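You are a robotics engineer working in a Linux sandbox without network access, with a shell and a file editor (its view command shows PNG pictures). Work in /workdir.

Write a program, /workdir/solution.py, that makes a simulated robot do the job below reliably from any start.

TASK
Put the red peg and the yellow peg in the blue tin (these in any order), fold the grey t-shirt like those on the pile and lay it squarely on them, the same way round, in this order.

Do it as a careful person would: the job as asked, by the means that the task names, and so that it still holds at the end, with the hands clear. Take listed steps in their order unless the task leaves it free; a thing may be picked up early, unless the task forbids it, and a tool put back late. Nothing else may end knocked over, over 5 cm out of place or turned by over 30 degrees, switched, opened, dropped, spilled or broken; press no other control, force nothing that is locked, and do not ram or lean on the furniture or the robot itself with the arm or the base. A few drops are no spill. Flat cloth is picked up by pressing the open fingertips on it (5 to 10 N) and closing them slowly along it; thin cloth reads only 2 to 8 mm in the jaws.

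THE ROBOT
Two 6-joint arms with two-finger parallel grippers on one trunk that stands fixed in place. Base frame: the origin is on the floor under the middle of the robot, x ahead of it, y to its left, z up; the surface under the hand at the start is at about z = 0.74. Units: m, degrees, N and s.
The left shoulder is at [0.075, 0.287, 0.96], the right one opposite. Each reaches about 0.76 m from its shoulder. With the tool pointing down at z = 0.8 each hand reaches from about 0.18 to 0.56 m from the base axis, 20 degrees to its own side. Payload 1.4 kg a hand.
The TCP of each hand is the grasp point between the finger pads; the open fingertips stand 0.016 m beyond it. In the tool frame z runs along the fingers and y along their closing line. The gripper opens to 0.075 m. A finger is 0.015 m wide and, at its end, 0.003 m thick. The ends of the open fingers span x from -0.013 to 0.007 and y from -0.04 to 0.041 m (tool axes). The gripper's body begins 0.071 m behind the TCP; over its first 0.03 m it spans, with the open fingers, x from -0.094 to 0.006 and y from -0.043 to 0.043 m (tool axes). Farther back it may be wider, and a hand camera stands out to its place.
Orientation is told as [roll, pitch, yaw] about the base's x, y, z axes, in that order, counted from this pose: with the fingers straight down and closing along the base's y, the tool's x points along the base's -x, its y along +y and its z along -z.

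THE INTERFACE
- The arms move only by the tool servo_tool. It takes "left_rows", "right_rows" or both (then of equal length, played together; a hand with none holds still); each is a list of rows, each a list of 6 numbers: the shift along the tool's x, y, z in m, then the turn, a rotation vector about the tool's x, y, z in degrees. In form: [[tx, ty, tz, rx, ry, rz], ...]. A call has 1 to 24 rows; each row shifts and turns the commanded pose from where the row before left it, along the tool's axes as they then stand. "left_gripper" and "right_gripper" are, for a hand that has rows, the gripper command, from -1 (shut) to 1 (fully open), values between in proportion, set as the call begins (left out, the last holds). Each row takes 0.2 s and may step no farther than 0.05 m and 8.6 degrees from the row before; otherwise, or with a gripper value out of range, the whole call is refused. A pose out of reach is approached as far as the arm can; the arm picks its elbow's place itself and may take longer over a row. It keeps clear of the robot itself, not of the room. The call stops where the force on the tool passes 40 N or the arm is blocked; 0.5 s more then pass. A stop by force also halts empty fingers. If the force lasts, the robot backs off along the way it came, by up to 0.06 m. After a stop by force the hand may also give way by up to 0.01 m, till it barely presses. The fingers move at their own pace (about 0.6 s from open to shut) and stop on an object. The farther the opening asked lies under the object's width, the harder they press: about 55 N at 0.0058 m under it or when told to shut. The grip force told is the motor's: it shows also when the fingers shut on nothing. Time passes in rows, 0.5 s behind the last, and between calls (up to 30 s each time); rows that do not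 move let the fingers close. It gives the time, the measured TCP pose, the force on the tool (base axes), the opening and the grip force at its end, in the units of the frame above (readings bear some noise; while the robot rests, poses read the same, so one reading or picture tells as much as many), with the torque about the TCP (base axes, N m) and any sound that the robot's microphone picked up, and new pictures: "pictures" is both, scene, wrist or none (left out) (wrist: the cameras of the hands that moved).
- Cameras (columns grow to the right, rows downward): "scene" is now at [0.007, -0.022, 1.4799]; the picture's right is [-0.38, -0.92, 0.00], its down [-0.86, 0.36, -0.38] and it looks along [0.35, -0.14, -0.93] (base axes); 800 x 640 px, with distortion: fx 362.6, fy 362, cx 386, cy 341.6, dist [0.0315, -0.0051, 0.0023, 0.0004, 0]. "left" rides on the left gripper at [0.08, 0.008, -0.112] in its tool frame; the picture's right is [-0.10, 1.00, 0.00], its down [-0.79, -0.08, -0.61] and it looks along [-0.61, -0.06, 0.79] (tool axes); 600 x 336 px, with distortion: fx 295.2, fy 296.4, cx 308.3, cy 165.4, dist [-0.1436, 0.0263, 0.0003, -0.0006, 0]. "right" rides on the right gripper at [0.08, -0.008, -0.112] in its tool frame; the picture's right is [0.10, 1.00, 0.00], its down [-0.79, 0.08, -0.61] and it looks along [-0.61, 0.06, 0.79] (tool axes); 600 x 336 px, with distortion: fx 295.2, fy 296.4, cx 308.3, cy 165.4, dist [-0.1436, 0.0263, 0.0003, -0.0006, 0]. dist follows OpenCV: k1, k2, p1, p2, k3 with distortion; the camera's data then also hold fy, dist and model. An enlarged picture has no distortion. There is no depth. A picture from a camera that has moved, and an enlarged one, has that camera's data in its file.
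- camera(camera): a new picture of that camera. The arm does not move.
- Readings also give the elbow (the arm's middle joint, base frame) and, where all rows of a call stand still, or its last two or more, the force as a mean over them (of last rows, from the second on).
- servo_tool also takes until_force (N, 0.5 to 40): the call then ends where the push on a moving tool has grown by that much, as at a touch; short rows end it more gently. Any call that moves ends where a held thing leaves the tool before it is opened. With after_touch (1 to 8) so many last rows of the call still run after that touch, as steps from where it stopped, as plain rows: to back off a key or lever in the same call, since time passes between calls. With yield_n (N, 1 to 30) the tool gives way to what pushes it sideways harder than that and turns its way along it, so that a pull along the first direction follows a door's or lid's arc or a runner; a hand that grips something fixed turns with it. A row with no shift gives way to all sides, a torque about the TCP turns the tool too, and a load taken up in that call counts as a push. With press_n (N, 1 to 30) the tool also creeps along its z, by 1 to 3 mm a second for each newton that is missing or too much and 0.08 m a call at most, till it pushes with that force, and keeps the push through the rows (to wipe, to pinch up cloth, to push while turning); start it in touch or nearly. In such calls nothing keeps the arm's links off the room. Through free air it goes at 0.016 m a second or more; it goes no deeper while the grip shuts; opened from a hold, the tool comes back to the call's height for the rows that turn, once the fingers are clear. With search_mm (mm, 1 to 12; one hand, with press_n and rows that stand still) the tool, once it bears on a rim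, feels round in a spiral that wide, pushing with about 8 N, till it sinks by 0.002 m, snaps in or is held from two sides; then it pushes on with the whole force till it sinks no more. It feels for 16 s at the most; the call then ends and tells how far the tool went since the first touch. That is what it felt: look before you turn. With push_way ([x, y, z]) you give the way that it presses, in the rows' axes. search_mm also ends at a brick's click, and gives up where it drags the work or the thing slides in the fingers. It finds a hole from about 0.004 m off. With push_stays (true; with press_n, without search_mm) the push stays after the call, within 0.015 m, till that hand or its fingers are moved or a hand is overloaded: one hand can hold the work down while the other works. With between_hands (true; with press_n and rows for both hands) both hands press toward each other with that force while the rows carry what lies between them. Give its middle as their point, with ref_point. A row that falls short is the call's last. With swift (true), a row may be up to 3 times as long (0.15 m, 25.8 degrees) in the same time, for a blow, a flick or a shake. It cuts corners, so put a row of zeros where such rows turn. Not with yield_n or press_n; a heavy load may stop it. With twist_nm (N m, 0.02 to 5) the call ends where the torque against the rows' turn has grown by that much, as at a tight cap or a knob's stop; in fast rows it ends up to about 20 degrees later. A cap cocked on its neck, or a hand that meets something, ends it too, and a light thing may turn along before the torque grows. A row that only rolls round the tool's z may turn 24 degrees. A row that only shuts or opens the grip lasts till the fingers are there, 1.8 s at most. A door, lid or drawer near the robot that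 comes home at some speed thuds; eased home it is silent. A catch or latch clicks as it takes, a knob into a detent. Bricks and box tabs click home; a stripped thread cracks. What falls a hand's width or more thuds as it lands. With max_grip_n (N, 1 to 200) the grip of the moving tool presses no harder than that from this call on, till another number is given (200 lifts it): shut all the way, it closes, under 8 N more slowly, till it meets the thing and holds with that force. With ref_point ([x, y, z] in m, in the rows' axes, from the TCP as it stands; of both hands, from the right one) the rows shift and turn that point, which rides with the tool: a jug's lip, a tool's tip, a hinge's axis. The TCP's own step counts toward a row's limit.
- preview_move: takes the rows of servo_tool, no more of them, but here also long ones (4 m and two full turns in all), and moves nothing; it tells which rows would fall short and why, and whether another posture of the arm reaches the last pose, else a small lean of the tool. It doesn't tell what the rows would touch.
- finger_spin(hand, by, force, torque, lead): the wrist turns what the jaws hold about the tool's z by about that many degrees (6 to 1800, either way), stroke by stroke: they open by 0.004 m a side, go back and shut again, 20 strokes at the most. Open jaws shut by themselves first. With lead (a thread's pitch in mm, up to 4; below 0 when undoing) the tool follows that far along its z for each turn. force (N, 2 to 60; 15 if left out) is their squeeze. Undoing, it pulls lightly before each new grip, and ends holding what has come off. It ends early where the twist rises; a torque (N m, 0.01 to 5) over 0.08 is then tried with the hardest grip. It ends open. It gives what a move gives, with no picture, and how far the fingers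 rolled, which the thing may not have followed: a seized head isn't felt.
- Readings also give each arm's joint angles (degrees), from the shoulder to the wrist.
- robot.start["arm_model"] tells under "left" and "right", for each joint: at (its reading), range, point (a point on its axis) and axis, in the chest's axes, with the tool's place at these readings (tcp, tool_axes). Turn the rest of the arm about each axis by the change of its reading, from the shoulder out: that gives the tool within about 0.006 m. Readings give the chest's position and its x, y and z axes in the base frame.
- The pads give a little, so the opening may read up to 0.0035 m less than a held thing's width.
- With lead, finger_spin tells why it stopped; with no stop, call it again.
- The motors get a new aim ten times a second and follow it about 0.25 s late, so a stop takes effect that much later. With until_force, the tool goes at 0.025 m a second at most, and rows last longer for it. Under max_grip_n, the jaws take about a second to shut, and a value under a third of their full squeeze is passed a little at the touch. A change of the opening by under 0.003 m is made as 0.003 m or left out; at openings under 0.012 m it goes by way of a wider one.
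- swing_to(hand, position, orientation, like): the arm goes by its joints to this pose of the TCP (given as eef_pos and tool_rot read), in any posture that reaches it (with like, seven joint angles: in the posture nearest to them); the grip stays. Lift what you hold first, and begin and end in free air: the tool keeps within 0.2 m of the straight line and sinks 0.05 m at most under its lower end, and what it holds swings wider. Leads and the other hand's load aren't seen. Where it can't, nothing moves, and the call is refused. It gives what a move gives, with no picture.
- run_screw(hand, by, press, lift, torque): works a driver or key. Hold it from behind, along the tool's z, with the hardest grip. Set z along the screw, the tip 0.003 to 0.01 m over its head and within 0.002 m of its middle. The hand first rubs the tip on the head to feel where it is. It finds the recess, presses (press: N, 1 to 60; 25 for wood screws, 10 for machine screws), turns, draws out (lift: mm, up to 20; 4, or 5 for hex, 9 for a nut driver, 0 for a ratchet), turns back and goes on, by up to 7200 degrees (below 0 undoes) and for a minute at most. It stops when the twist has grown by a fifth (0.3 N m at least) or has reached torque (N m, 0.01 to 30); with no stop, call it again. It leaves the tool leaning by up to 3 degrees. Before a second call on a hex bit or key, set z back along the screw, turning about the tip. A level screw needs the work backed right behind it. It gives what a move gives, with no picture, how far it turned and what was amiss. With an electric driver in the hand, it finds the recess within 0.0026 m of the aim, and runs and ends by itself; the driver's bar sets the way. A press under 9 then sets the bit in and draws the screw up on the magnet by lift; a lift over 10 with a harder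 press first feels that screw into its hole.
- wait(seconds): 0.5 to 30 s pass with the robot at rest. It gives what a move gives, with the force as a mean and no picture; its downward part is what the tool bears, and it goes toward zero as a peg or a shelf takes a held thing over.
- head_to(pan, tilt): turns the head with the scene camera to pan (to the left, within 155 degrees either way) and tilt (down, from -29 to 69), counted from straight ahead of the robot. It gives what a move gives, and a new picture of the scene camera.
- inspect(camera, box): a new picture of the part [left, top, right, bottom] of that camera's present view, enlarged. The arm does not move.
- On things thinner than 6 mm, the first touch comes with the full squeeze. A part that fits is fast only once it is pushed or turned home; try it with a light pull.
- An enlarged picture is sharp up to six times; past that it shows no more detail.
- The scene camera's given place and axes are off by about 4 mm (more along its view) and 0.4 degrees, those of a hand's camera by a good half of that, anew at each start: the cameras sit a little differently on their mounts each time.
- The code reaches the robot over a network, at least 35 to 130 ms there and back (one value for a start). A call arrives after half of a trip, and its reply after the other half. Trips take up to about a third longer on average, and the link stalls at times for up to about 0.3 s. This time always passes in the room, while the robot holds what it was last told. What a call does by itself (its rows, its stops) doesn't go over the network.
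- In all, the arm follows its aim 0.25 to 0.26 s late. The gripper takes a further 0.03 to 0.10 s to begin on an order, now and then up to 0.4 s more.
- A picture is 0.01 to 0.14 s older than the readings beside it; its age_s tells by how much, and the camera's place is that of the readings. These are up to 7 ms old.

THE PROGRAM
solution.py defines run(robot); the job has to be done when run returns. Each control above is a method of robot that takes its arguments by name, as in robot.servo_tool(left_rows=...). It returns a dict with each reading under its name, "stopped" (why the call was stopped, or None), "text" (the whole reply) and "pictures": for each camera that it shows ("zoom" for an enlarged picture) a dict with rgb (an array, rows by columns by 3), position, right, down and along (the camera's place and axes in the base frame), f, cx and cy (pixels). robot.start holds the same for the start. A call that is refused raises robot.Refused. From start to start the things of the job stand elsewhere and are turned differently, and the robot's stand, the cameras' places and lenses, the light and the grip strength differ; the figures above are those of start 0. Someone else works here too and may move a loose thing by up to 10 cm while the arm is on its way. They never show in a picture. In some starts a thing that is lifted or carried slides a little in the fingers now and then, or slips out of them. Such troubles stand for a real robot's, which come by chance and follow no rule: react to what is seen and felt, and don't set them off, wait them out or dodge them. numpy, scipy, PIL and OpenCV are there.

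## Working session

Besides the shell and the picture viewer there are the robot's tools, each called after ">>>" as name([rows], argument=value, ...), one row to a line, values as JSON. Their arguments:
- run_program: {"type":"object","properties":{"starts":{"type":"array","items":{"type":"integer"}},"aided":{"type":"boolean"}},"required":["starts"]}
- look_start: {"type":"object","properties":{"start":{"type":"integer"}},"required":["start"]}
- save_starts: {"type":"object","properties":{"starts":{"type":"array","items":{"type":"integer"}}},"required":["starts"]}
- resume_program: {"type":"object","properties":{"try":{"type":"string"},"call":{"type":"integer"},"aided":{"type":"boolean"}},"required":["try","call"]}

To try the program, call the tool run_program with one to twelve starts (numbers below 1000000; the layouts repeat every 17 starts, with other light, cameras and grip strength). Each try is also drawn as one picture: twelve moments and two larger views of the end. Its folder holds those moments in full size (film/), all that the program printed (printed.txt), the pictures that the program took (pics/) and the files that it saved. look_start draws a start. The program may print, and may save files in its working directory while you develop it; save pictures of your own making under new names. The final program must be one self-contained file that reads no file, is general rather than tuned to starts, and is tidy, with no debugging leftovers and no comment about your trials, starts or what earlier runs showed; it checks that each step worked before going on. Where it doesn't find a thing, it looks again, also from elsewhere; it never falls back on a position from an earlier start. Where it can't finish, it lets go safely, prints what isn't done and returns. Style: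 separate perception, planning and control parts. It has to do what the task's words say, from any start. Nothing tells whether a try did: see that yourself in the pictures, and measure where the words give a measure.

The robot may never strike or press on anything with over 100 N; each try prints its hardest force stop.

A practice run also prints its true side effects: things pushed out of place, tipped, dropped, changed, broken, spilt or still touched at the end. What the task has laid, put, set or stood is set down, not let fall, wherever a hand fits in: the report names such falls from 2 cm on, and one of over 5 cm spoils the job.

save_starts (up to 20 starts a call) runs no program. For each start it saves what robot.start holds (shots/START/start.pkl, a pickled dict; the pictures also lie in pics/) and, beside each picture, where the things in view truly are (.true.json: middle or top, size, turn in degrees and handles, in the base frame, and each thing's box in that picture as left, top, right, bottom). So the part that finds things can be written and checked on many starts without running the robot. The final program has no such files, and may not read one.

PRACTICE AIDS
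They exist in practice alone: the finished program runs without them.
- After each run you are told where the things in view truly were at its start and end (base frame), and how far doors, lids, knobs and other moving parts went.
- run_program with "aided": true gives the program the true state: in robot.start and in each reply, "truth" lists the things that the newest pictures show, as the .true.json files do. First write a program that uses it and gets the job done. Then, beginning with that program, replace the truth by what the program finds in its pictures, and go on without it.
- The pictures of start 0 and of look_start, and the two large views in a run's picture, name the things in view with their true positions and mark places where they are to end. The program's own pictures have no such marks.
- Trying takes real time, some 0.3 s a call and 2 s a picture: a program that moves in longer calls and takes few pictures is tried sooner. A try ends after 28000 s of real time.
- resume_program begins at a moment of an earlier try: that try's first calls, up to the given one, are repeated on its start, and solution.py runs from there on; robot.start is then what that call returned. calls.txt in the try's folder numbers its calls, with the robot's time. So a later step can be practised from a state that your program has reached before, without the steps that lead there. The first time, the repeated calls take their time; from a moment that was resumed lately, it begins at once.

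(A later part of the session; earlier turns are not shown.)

View /workdir/tmp/a.png

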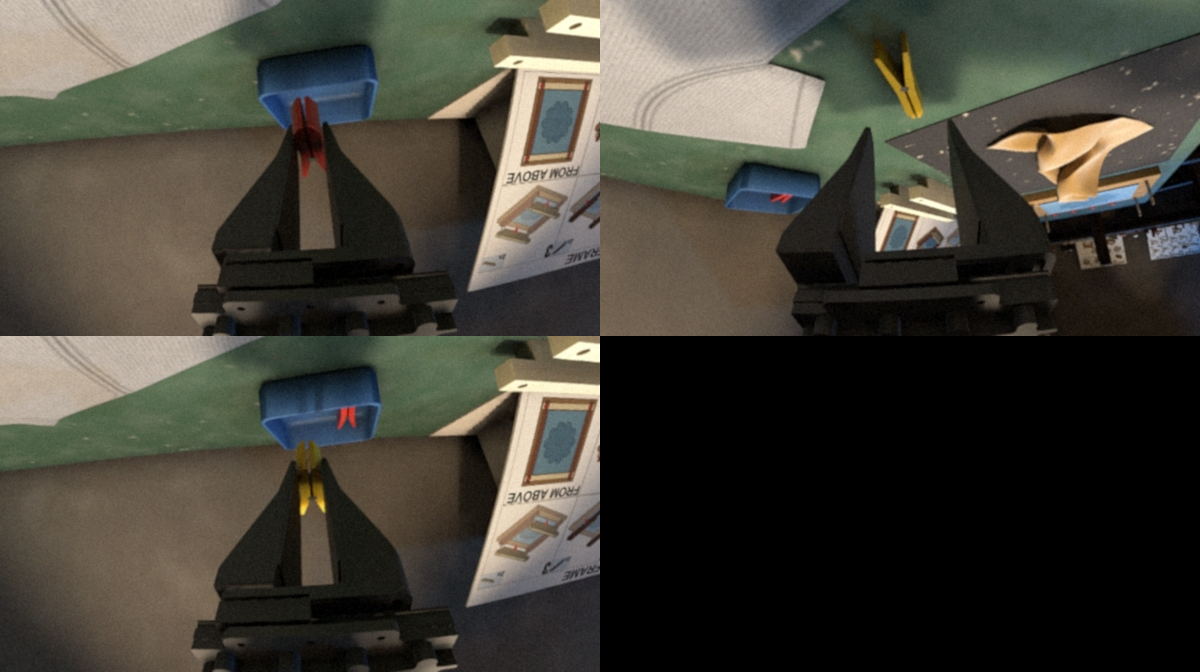

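```bash
cd /workdir && wc -l src/*.py dev/*.py && cat src/1_base.py src/2_see.py
```

```text
   184 src/1_base.py
   432 src/2_see.py
   390 src/3_plan.py
   181 src/4_act.py
   273 src/5_job.py
    25 dev/cal.py
    46 dev/cal2.py
    32 dev/cal3.py
    15 dev/cfg.py
    50 dev/cfg_flip.py
    53 dev/dry.py
    10 dev/exp.py
    34 dev/exp_b.py
    18 dev/fitarm.py
    36 dev/fitmap.py
    67 dev/hook.py
    20 dev/kin0.py
   131 dev/lib.py
    15 dev/list.py
    19 dev/pinches.py
    14 dev/score.py
     7 dev/seq.py
    13 dev/show.py
    34 dev/stages.py
     4 dev/starts.py
     9 dev/surv.py
    16 dev/t1.py
    20 dev/t2.py
    18 dev/t3.py
    13 dev/t4.py
    16 dev/t5.py
    12 dev/t6.py
    26 dev/t7.py
    15 dev/topv.py
    42 dev/util.py
    30 dev/widths.py
  2320 total
"""Put two pegs in a tin, fold a t-shirt like those on a pile and lay it on the pile.

The shirt lies face down with its collar away from the robot. Its sides are folded in and its
shoulders are folded over onto its hem, which leaves it face up. It is then turned round on the
table, slid beside the pile and drawn onto the pile by one corner.

Lengths are in m, angles in degrees and forces in N. A garment's own frame has u towards the
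collar and v to the left of that.
"""
import re
from dataclasses import dataclass

import cv2
import numpy as np
from scipy import ndimage
from scipy.optimize import least_squares
from scipy.spatial.transform import Rotation

# ======================================================================================
# The things and the robot
# ======================================================================================

TABLE = 0.74
LAYER = 0.003                              # one thickness of the shirt
PEG_SIZE = np.array([0.076, 0.02, 0.016])
TIN_INSIDE = np.array([0.104, 0.094])
TIN_WALL, TIN_FLOOR, TIN_RIM = 0.003, 0.744, 0.775
FOLDED_SIZE = np.array([0.244, 0.215])
PILE_TOP = 0.781
# The left half of the flat shirt, from the hem's corner round the sleeve to the collar.
HALF_SHIRT = np.array([(0, 0.182), (0.288, 0.182), (0.276, 0.216), (0.376, 0.279),
                       (0.386, 0.273), (0.444, 0.169), (0.481, 0.073), (0.495, 0.057),
                       (0.481, 0.03), (0.477, 0)])
SHIRT_LENGTH = HALF_SHIRT[:, 0].max()
NECK = HALF_SHIRT[-1, 0]

SIDE = {"left": 1, "right": -1}
OTHER = {"left": "right", "right": "left"}
SHOULDER = {hand: np.array([0.06, 0.3 * side, 0.96]) for hand, side in SIDE.items()}
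PLATE_FRONT, PLATE_TOP, PLATE_HALF_WIDTH = 0.165, 0.877, 0.49    # the space kept round the arms' plate
FULL_OPENING = 0.075
FINGERTIP = np.array([-0.003, 0, 0.016])   # in the tool frame
TOOL_DOWN = np.diag([-1.0, 1.0, -1.0])


class Setback(Exception):
    """A step did not work."""


class Slip(Setback):
    """Cloth has slipped out of a hand."""


# ======================================================================================
# Geometry
# ======================================================================================

def wrap(angle, period=360):
    return (angle + period / 2) % period - period / 2


def heading(vector):
    return float(np.degrees(np.arctan2(vector[1], vector[0])))


def direction(angle):
    return np.array([np.cos(np.radians(angle)), np.sin(np.radians(angle))])


def distance(a, b):
    """Distance between two points, seen from above."""
    return float(np.hypot(a[0] - b[0], a[1] - b[1]))


def at_height(points, z):
    points = np.asarray(points, float)[..., :2]
    return np.concatenate([points, np.full(points.shape[:-1] + (1,), z)], axis=-1)


def signed_distance(polygon, points):
    """Distances of points from a polygon's outline, negative inside it."""
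    edges = np.roll(polygon, -1, axis=0) - polygon
    spokes = np.reshape(points, (-1, 1, 2)) - polygon
    along = np.clip((spokes * edges).sum(-1) / ((edges ** 2).sum(-1) + 1e-18), 0, 1)
    gaps = np.linalg.norm(spokes - along[..., None] * edges, axis=-1).min(axis=1)
    straddles = (spokes[..., 1] < 0) != (spokes[..., 1] < edges[:, 1])
    leftward = edges[:, 0] * spokes[..., 1] > edges[:, 1] * spokes[..., 0]
    inside = (straddles & (leftward == (edges[:, 1] > 0))).sum(axis=1) % 2 == 1
    return np.where(inside, -gaps, gaps)


def robust_fit(misfit, guess, spread, scales):
    """Parameters within about spread of guess that make most of misfit's values small."""
    guess, spread = np.asarray(guess, float), np.asarray(spread, float)
    step = np.zeros(len(guess))
    for scale in scales:
        def residuals(step):
            errors = misfit(guess + step * spread) / scale
            return np.r_[0.6 * np.sign(errors) * np.sqrt(np.log1p(errors ** 2)), step]
        step = least_squares(residuals, step, xtol=1e-4, ftol=1e-4, max_nfev=40).x
    return guess + step * spread


@dataclass(frozen=True)
class Frame:
    """A place and a direction on the table."""
    origin: np.ndarray
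    yaw: float

    @property
    def axes(self):
        return np.array([direction(self.yaw), direction(self.yaw + 90)])

    def to_base(self, points):
        return self.origin + np.asarray(points, float) @ self.axes

    def to_own(self, points):
        return (np.asarray(points, float)[..., :2] - self.origin) @ self.axes.T


@dataclass(frozen=True)
class Box(Frame):
    """A rectangle on the table, with its origin in the middle."""
    size: np.ndarray

    def corner(self, signs):
        return self.to_base(np.multiply(signs, self.size) / 2)

    @property
    def polygon(self):
        return self.corner([(1, 1), (-1, 1), (-1, -1), (1, -1)])


def tool_axes(yaw, tilt=0.0, roll=0.0):
    """The tool's axes. Tilt points the fingers along yaw, roll points them to the left of it."""
    angles = np.stack(np.broadcast_arrays(roll, np.negative(tilt), yaw), axis=-1)
    return Rotation.from_euler("xyz", angles, degrees=True).as_matrix() @ TOOL_DOWN


def tip_offset(axes):
    """From the TCP to the middle of the fingertips, at the height of their lower edge."""
    return axes @ FINGERTIP - 0.01 * np.abs(axes[..., 2, :1]) * [0, 0, 1]


@dataclass(frozen=True)
class Pose:
    """Where a hand's fingertips are and how its tool is turned."""
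    tip: np.ndarray
    axes: np.ndarray

    @property
    def tcp(self):
        return self.tip - tip_offset(self.axes)

    @property
    def angles(self):
        """Yaw, tilt and roll."""
        roll, pitch, yaw = Rotation.from_matrix(self.axes @ TOOL_DOWN).as_euler("xyz", degrees=True)
        return np.array([yaw, -pitch, roll])

    def shifted(self, shift):
        return Pose(self.tip + shift, self.axes)

    def raised(self, height):
        return self.shifted([0, 0, height])

    def turn_to(self, other):
        """The rotation vector, about the tool's axes, that gives the other pose's axes."""
        return Rotation.from_matrix(self.axes.T @ other.axes).as_rotvec(degrees=True)

    def towards(self, other, share):
        turn = Rotation.from_rotvec(self.turn_to(other) * share, degrees=True).as_matrix()
        return Pose(self.tip + (other.tip - self.tip) * share, self.axes @ turn)


def shirt_polygon(left_fold=None):
    """The flat shirt's outline; left_fold is the v of its left fold at hem and shoulder."""
    left = HALF_SHIRT
    if left_fold is not None:
        shoulder = np.interp(left_fold[1], HALF_SHIRT[:3:-1, 1], HALF_SHIRT[:3:-1, 0])
        left = np.vstack([(0, left_fold[0]), (shoulder, left_fold[1]), HALF_SHIRT[6:]])
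    return np.vstack([left, HALF_SHIRT[-2::-1] * [1, -1]])


# ======================================================================================
# Perception
# ======================================================================================

def disc(radius):
    size = 2 * max(1, int(round(radius))) + 1
    return cv2.getStructuringElement(cv2.MORPH_ELLIPSE, (size, size))


def opened(mask, radius):
    return cv2.morphologyEx(mask.astype(np.uint8), cv2.MORPH_OPEN, disc(radius)) > 0


def closed(mask, radius):
    return cv2.morphologyEx(mask.astype(np.uint8), cv2.MORPH_CLOSE, disc(radius)) > 0


def grown(mask, radius):
    return cv2.dilate(mask.astype(np.uint8), disc(radius)) > 0


def contours(mask, least=30):
    """The outer contours of a mask's patches of at least so many pixels, largest first."""
    found, _ = cv2.findContours(mask.astype(np.uint8), cv2.RETR_EXTERNAL, cv2.CHAIN_APPROX_NONE)
    found = sorted(found, key=cv2.contourArea, reverse=True)
    return [contour[:, 0] for contour in found if cv2.contourArea(contour) >= least]


def enclosing_box(points):
    """The smallest rectangle round points, with its u along the longer side."""
    centre, size, angle = cv2.minAreaRect(np.float32(points * 1000))
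    yaw = angle if size[0] >= size[1] else angle + 90
    return Box(np.array(centre) / 1000, wrap(yaw, 180), np.sort(size)[::-1] / 1000)


class Picture:
    """A camera's picture, with its geometry and with the colours that tell the things apart.

    Colours are ratios between channels and are counted from the green table's, so they hold
    in shadow and under a colour cast.
    """

    def __init__(self, data):
        self.position = np.array(data["position"], float)
        self.axes = np.array([data["right"], data["down"], data["along"]], float)
        self.focal = np.array([data["f"], data.get("fy", data["f"])], float)
        self.centre = np.array([data["cx"], data["cy"]], float)
        self.lens = np.array(data.get("dist", np.zeros(5)), float)
        smooth = cv2.GaussianBlur(np.float32(data["rgb"]), (0, 0), 1.0)
        red, green, blue = np.moveaxis(np.log(smooth + 6), -1, 0)
        self.shape, self.brightness = red.shape, red
        greenness = green - (red + blue) / 2
        sample = (greenness > 0.15) & (greenness < 0.35) & (red < green)
        if not sample.any():
            sample = np.ones(self.shape, bool)
        greenness, reddish, yellowish = (channel - np.median(channel[sample])
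                                         for channel in (greenness, red - green, green - blue))
        self.table = opened((greenness > -0.11) & (reddish < 0.25), 1)
        self.masks = {"red": (reddish > 0.55) & (reddish - 1.3 * yellowish > 0.55),
                      "yellow": (yellowish > 0.3) & (reddish > 0.12) & (greenness > 0.02),
                      "blue": (reddish + yellowish < -0.33) & (reddish < 0.03)}

    def project(self, points):
        local = (np.asarray(points, float) - self.position) @ self.axes.T
        x, y = np.moveaxis(local[..., :2] / np.maximum(local[..., 2:], 1e-3), -1, 0)
        k1, k2, p1, p2, k3 = self.lens
        r2 = np.minimum(x * x + y * y, 3)
        gain = 1 + r2 * (k1 + r2 * (k2 + r2 * k3))
        bent = [x * gain + 2 * p1 * x * y + p2 * (r2 + 2 * x * x),
                y * gain + 2 * p2 * x * y + p1 * (r2 + 2 * y * y)]
        return np.stack(bent, axis=-1) * self.focal + self.centre

    def rays(self, pixels):
        flat = (np.reshape(pixels, (-1, 1, 2)) - self.centre) / self.focal
        return at_height(cv2.undistortPoints(flat, np.eye(3), self.lens)[:, 0], 1) @ self.axes

    def on_level(self, pixels, z):
        """Where the pixels' rays meet the level z."""
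        rays = self.rays(pixels)
        reach = (z - self.position[2]) / np.minimum(rays[:, 2:], -0.02)
        return self.position[:2] + rays[:, :2] * reach

    def pixels_per_metre(self, point):
        return self.focal[0] / max((point - self.position) @ self.axes[2], 0.05)

    def sample(self, image, points):
        """An image's values at the pixels of points; zero outside the picture."""
        rows_columns = self.project(points)[:, ::-1].T
        return ndimage.map_coordinates(np.float32(image), rows_columns, order=1)

    def filled(self, pixels):
        mask = np.zeros(self.shape, np.uint8)
        cv2.fillPoly(mask, [np.int32(pixels)], 1)
        return mask > 0

    def table_top(self):
        """The part of the picture that the table spans, with what lies on it."""
        patches = contours(opened(self.table, 3), least=0.01 * self.table.size)
        if not patches:
            return np.zeros(self.shape, bool)
        return self.filled(cv2.convexHull(np.vstack(patches)))

    def without_border(self, mask, width=4):
        inner = np.zeros(self.shape, bool)
        inner[width:-width, width:-width] = True
        return mask & inner


# ---------------------------------------------------------------------------- pegs and tin

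def peg_patches(picture, colour):
    """Patches of a peg's colour, as boxes on the table."""
    mask = opened(closed(picture.masks[colour] & picture.table_top(), 2), 1)
    return [enclosing_box(picture.on_level(contour, TABLE + PEG_SIZE[2] / 2))
            for contour in contours(mask)]


def find_peg(picture, colour):
    """The peg of that colour, lying free on the table."""
    pegs = [box for box in peg_patches(picture, colour)
            if 0.055 < box.size[0] < 0.125 and 0.008 < box.size[1] < 0.05]
    return min(pegs, key=lambda box: abs(box.size[0] - PEG_SIZE[0]), default=None)


def tin_shell(tin):
    """Points round the tin's foot and rim."""
    half = TIN_INSIDE / 2 + TIN_WALL
    corner = half - [(0, 0.008), (0.0024, 0.0024), (0.008, 0)]
    ring = tin.to_base(np.vstack([corner * signs for signs in ((1, 1), (1, -1), (-1, 1), (-1, -1))]))
    return np.vstack([at_height(ring, TABLE), at_height(ring, TIN_RIM)])


def silhouette(picture, points):
    pixels = picture.project(points)
    return pixels[cv2.convexHull(np.float32(pixels), returnPoints=False)[:, 0]]


def find_tin(picture):
    """The inside of the blue tin, from a picture of the scene camera."""
    best, best_share = None, 0.55
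    for contour in contours(closed(opened(picture.masks["blue"], 1), 2), least=150):
        rough = enclosing_box(picture.on_level(contour, (TABLE + TIN_RIM) / 2))
        if not 0.08 < rough.size[1] <= rough.size[0] < 0.19:
            continue
        edge = contour[::max(1, len(contour) // 100)]
        unit = picture.pixels_per_metre(at_height(rough.origin, TABLE))

        def misfit(place):
            shell = tin_shell(Frame(place[:2], place[2]))
            return signed_distance(silhouette(picture, shell), edge) / unit

        for yaw in (-65, -20, 25, 70):
            place = robust_fit(misfit, [*rough.origin, yaw], [0.02, 0.02, 30], (0.006, 0.002))
            share = np.mean(np.exp(-(misfit(place) / 0.003) ** 2))
            if share > best_share:
                best, best_share = Box(place[:2], wrap(place[2], 180), TIN_INSIDE), share
    return best


def peg_is_in_tin(picture, colour, tin):
    """Whether the peg shows within the tin's rim, and nowhere across it."""
    rim = picture.project(at_height(tin.polygon, TIN_RIM))
    unit = picture.pixels_per_metre(at_height(tin.origin, TIN_RIM))
    pixels = np.argwhere(opened(picture.masks[colour], 1))[:, ::-1]
    if not len(pixels):
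        return False
    gaps = signed_distance(rim, pixels) / unit
    inside, across = np.sum(gaps < 0), np.sum((gaps > 0.004) & (gaps < 0.04))
    return inside / unit ** 2 > 1e-4 and across < 0.03 * inside


# ---------------------------------------------------------------------------- cloth

@dataclass(frozen=True)
class Outline:
    """A patch of cloth: all of its contour, and the points of it that border on bare table."""
    contour: np.ndarray
    edge: np.ndarray
    z: float

    @property
    def area(self):
        return cv2.contourArea(np.float32(self.contour))

    @property
    def middle(self):
        moments = cv2.moments(np.float32(self.contour))
        return np.array([moments["m10"], moments["m01"]]) / moments["m00"]

    def extreme(self, way):
        """The point that lies farthest that way."""
        reach = self.contour @ way
        return self.contour[reach > reach.max() - 0.002].mean(axis=0)


def cloth_outlines(picture, z, least_on_table=0.4):
    """The light patches on the table that are large enough for a garment."""
    unit = picture.pixels_per_metre(np.array([0.45, -0.2, TABLE]))
    top = picture.table_top()
    weight = np.float32(picture.table)
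    blur = (int(0.3 * unit) | 1,) * 2
    table_brightness = cv2.blur(picture.brightness * weight, blur) / (cv2.blur(weight, blur) + 1e-6)
    dark = opened(~picture.table & (picture.brightness < table_brightness), 0.012 * unit)
    coloured = grown(opened(np.any(list(picture.masks.values()), axis=0), 0.002 * unit), 2)
    cloth = opened(top & ~picture.table & ~grown(dark, 2) & ~coloured, 0.004 * unit)
    bordering = picture.without_border(grown(picture.table, 2) & ~grown(~top, 0.004 * unit))
    outlines = []
    for contour in contours(cloth, least=0.012 * unit ** 2):
        contour = contour[::max(1, int(0.003 * unit))]
        points = picture.on_level(contour, z)
        on_table = bordering[contour[:, 1], contour[:, 0]]
        if on_table.mean() > least_on_table:
            outlines.append(Outline(points, points[on_table], z))
    return outlines


def outline_near(picture, place, z):
    outlines = [outline for outline in cloth_outlines(picture, z)
                if signed_distance(outline.contour, place)[0] < 0.05]
    return min(outlines, key=lambda outline: distance(outline.middle, place), default=None)


def share_on(polygon, points):
    """The share of points that lie on the polygon's outline."""
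    return np.mean(np.abs(signed_distance(polygon, points)) < 0.007)


EDGE_SCALES = (0.03, 0.01, 0.003)


def find_flat_shirt(picture):
    """The frame at the middle of the flat shirt's hem, and the shirt's outline."""
    polygon = shirt_polygon()
    for outline in cloth_outlines(picture, TABLE + LAYER):
        if outline.area < 0.12:
            continue
        place = robust_fit(
            lambda p: signed_distance(polygon, Frame(p[:2], p[2]).to_own(outline.edge)),
            [*(outline.middle - [SHIRT_LENGTH / 2, 0]), 0], [0.1, 0.1, 30], EDGE_SCALES)
        shirt = Frame(place[:2], place[2])
        if share_on(polygon, shirt.to_own(outline.edge)) > 0.5:
            return shirt, outline
    return None


def find_half_folded_shirt(picture, expected):
    """The shirt's frame, its outline, and the v of its left fold at hem and shoulder."""
    outline = outline_near(picture, expected.to_base([SHIRT_LENGTH / 2, 0]), TABLE + LAYER)
    if outline is None:
        return None
    fold = FOLDED_SIZE[1] / 2
    place = robust_fit(
        lambda p: signed_distance(shirt_polygon(p[3:]), Frame(p[:2], p[2]).to_own(outline.edge)),
        [*expected.origin, expected.yaw, fold, fold], [0.05, 0.05, 15, 0.02, 0.02], EDGE_SCALES)
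    shirt, left_fold = Frame(place[:2], place[2]), place[3:]
    if share_on(shirt_polygon(left_fold), shirt.to_own(outline.edge)) < 0.4:
        return None
    return shirt, outline, left_fold


def fit_box(outline, expected):
    """The rectangle along an outline; of its ways round, the one nearest the expected."""
    rough = enclosing_box(outline.contour)
    period = 180 if expected.size[0] > 1.5 * expected.size[1] else 90
    yaw = expected.yaw + wrap(rough.yaw - expected.yaw, period)
    place = robust_fit(
        lambda p: signed_distance(Box(p[:2], p[2], p[3:]).polygon, outline.edge),
        [*outline.middle, yaw, *expected.size], [0.05, 0.05, 20, 0.03, 0.03], (0.03, 0.012, 0.005))
    return Box(place[:2], place[2], place[3:])


def find_bundle(picture, expected, z):
    """The rectangle and the outline of the folded shirt."""
    outline = outline_near(picture, expected.origin, z)
    return None if outline is None else (fit_box(outline, expected), outline)


def find_pile(picture, shirt_at):
    """The rectangle and the outline of the pile, which is apart from the shirt being folded."""
    piles = []
    for outline in cloth_outlines(picture, PILE_TOP - 0.008):
        if signed_distance(outline.contour, shirt_at)[0] < 0:
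            continue
        box = fit_box(outline, Box(outline.middle, 0, FOLDED_SIZE))
        if np.abs(box.size - FOLDED_SIZE).max() < 0.035 and share_on(box.polygon, outline.edge) > 0.5:
            middle = box.to_base([(FOLDED_SIZE[0] - box.size[0]) / 3, 0])   # its collar end slopes away
            piles.append((Box(middle, box.yaw, FOLDED_SIZE), outline))
    return min(piles, key=lambda pile: distance(pile[0].origin, shirt_at), default=None)


def find_hem(picture, expected):
    """The frame at the middle of a strip's near end; the hands may hide the rest of the strip."""
    edges = [outline.edge for outline in cloth_outlines(picture, TABLE + 2 * LAYER, least_on_table=0.1)]
    points = np.vstack([np.zeros((0, 2))] + edges)
    points = points[(np.abs(expected.to_own(points) - [0.03, 0]) < [0.13, 0.16]).all(axis=1)]
    if len(points) < 40:
        return None

    def misfit(place):
        end = np.array([(0, 0.5), (0, -0.5), (1, -0.5), (1, 0.5)]) * [1, place[3]]
        return signed_distance(end, Frame(place[:2], place[2]).to_own(points))

    nearest = expected.to_base([np.percentile(expected.to_own(points)[:, 0], 15), 0])
    place = robust_fit(misfit, [*nearest, expected.yaw, 0.2], [0.03, 0.03, 6, 0.03], (0.02, 0.006))
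    return Frame(place[:2], place[2]) if np.mean(np.abs(misfit(place)) < 0.01) > 0.5 else None


# ---------------------------------------------------------------------------- from a hand

# Where a hand's own fingers show in its camera, as shares of the picture's width and height.
FINGERS_IN_VIEW = np.array([(0.41, 0.33), (0.625, 0.33), (0.83, 0.74), (0.83, 1), (0.2, 1), (0.2, 0.74)])
SHUT_FINGERS_IN_VIEW = np.array([(0.47, 0.35), (0.565, 0.35), (0.71, 0.76), (0.72, 1), (0.31, 1), (0.32, 0.76)])


def seen_from(error, tip, points):
    """Points as the readings place them for a hand that is off by error (shift, then turn)."""
    turn = Rotation.from_rotvec(error[3:], degrees=True).as_matrix()
    return (points - tip - error[:3]) @ turn + tip


def hand_error(picture, tip, outline, radius):
    """How far a hand's fingertips truly lie from tip, by where its camera shows an outline."""
    near = np.linalg.norm(outline.edge - tip[:2], axis=1) < radius
    points = at_height(outline.edge[near], outline.z)
    table = np.uint8(closed(picture.table, 2))
    gaps = cv2.distanceTransform(table, cv2.DIST_L2, 5) - cv2.distanceTransform(1 - table, cv2.DIST_L2, 5)
    gaps = cv2.GaussianBlur(gaps, (0, 0), 1.5)
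    in_view = picture.without_border(~picture.filled(FINGERS_IN_VIEW * picture.shape[::-1]), 12)
    points = points[picture.sample(in_view, points) > 0.5]
    if len(points) < 12:
        return None

    def misfit(error):
        pixels = picture.project(seen_from(error, tip, points))
        return ndimage.map_coordinates(gaps, pixels[:, ::-1].T, order=1, mode="nearest")

    error = robust_fit(misfit, np.zeros(6), [0.008] * 3 + [3.5] * 3, (20, 10, 5, 2.5))
    trusted = np.mean(np.abs(misfit(error)) < 4) > 0.4 and np.abs(error[:3]).max() < 0.03
    return error[:3] if trusted else None


def tin_from_hand(picture, tip, expected):
    """The tin, placed as the readings of the hand whose camera shows it would place it."""
    blue = closed(opened(picture.masks["blue"], 1), 2)
    hidden = (grown(picture.masks["red"] | picture.masks["yellow"], 3)
              | picture.filled(SHUT_FINGERS_IN_VIEW * picture.shape[::-1]))
    parts = contours(blue & picture.table_top(), least=150)
    if not parts:
        return None
    pixels = np.vstack(parts)
    hull = cv2.convexHull(pixels)[:, 0]
    edge = pixels[signed_distance(np.float64(hull), pixels) > -2]
    edge = edge[picture.without_border(~hidden)[edge[:, 1], edge[:, 0]]]
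    if len(edge) < 40:
        return None
    edge = edge[::max(1, len(edge) // 150)]
    rough = picture.on_level(hull.mean(axis=0), (TABLE + TIN_RIM) / 2)[0]

    def misfit(place):
        shell = seen_from(np.r_[0, 0, place[3:], 0], tip, tin_shell(Frame(place[:2], place[2])))
        return signed_distance(silhouette(picture, shell), edge)

    best, best_share = None, 0.5
    for guess in (expected.origin, rough):
        place = robust_fit(misfit, [*guess, expected.yaw, 0, 0, 0],
                           [0.03, 0.03, 10, 0.006, 3, 3], (20, 6, 2))
        share = np.mean(np.abs(misfit(place)) < 2.5)
        if share > best_share:
            best, best_share = Box(place[:2], place[2], TIN_INSIDE), share + 0.1
    return best


def peg_in_hand(picture, colour, middle, along):
    """How far the held peg's middle lies from that point, along the peg; None if not seen."""
    parts = contours(closed(opened(picture.masks[colour], 1), 3), least=100)
    if not parts:
        return None
    across = np.cross(along, picture.position - middle)
    normal = np.cross(across, along)
    rays = picture.rays(np.vstack(parts))
    points = picture.position + rays * ((middle - picture.position) @ normal / (rays @ normal))[:, None]
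    points = points[np.abs((points - middle) @ across) < 0.02 * np.linalg.norm(across)]
    if not len(points):
        return None
    ends = np.percentile((points - middle) @ along, [1, 99])
    return float(ends.mean()) if abs(ends[1] - ends[0] - PEG_SIZE[0]) < 0.035 else None


class Eyes:
    """Takes the scene camera's pictures, and looks again when a thing is not found."""

    HEAD_POSES = ((-20, 62), (0, 55), (-40, 55))

    def __init__(self, robot):
        self.robot = robot
        self.head = None
        self.overview = None

    def whole(self, head=HEAD_POSES[0]):
        if head == self.head:
            reply = self.robot.camera(camera="scene")
        else:
            reply = self.robot.head_to(pan=head[0], tilt=head[1])
        self.head, self.overview = head, Picture(reply["pictures"]["scene"])
        return self.overview

    def close_up(self, place, radius):
        if self.head != self.HEAD_POSES[0]:
            self.whole()
        ring = at_height([place[:2] + radius * direction(a) for a in range(0, 360, 30)], TABLE)
        pixels = self.overview.project(ring)
        limit = np.array(self.overview.shape[::-1])
        low = np.clip(pixels.min(axis=0), 0, limit - 60)
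        high = np.clip(pixels.max(axis=0), low + 60, limit)
        reply = self.robot.inspect(camera="scene", box=[int(x) for x in (*low, *high)])
        return Picture(reply["pictures"]["zoom"])

    def pictures(self, place, radius):
        if place is not None:
            yield self.close_up(place, radius)
        for head in self.HEAD_POSES:
            yield self.whole(head)

    def find(self, name, finder, place=None, radius=0.35):
        """What finder makes of the first picture that shows the thing."""
        for picture in self.pictures(place, radius):
            found = finder(picture)
            if found is not None:
                return found
        raise Setback(f"the {name} was not found")
```

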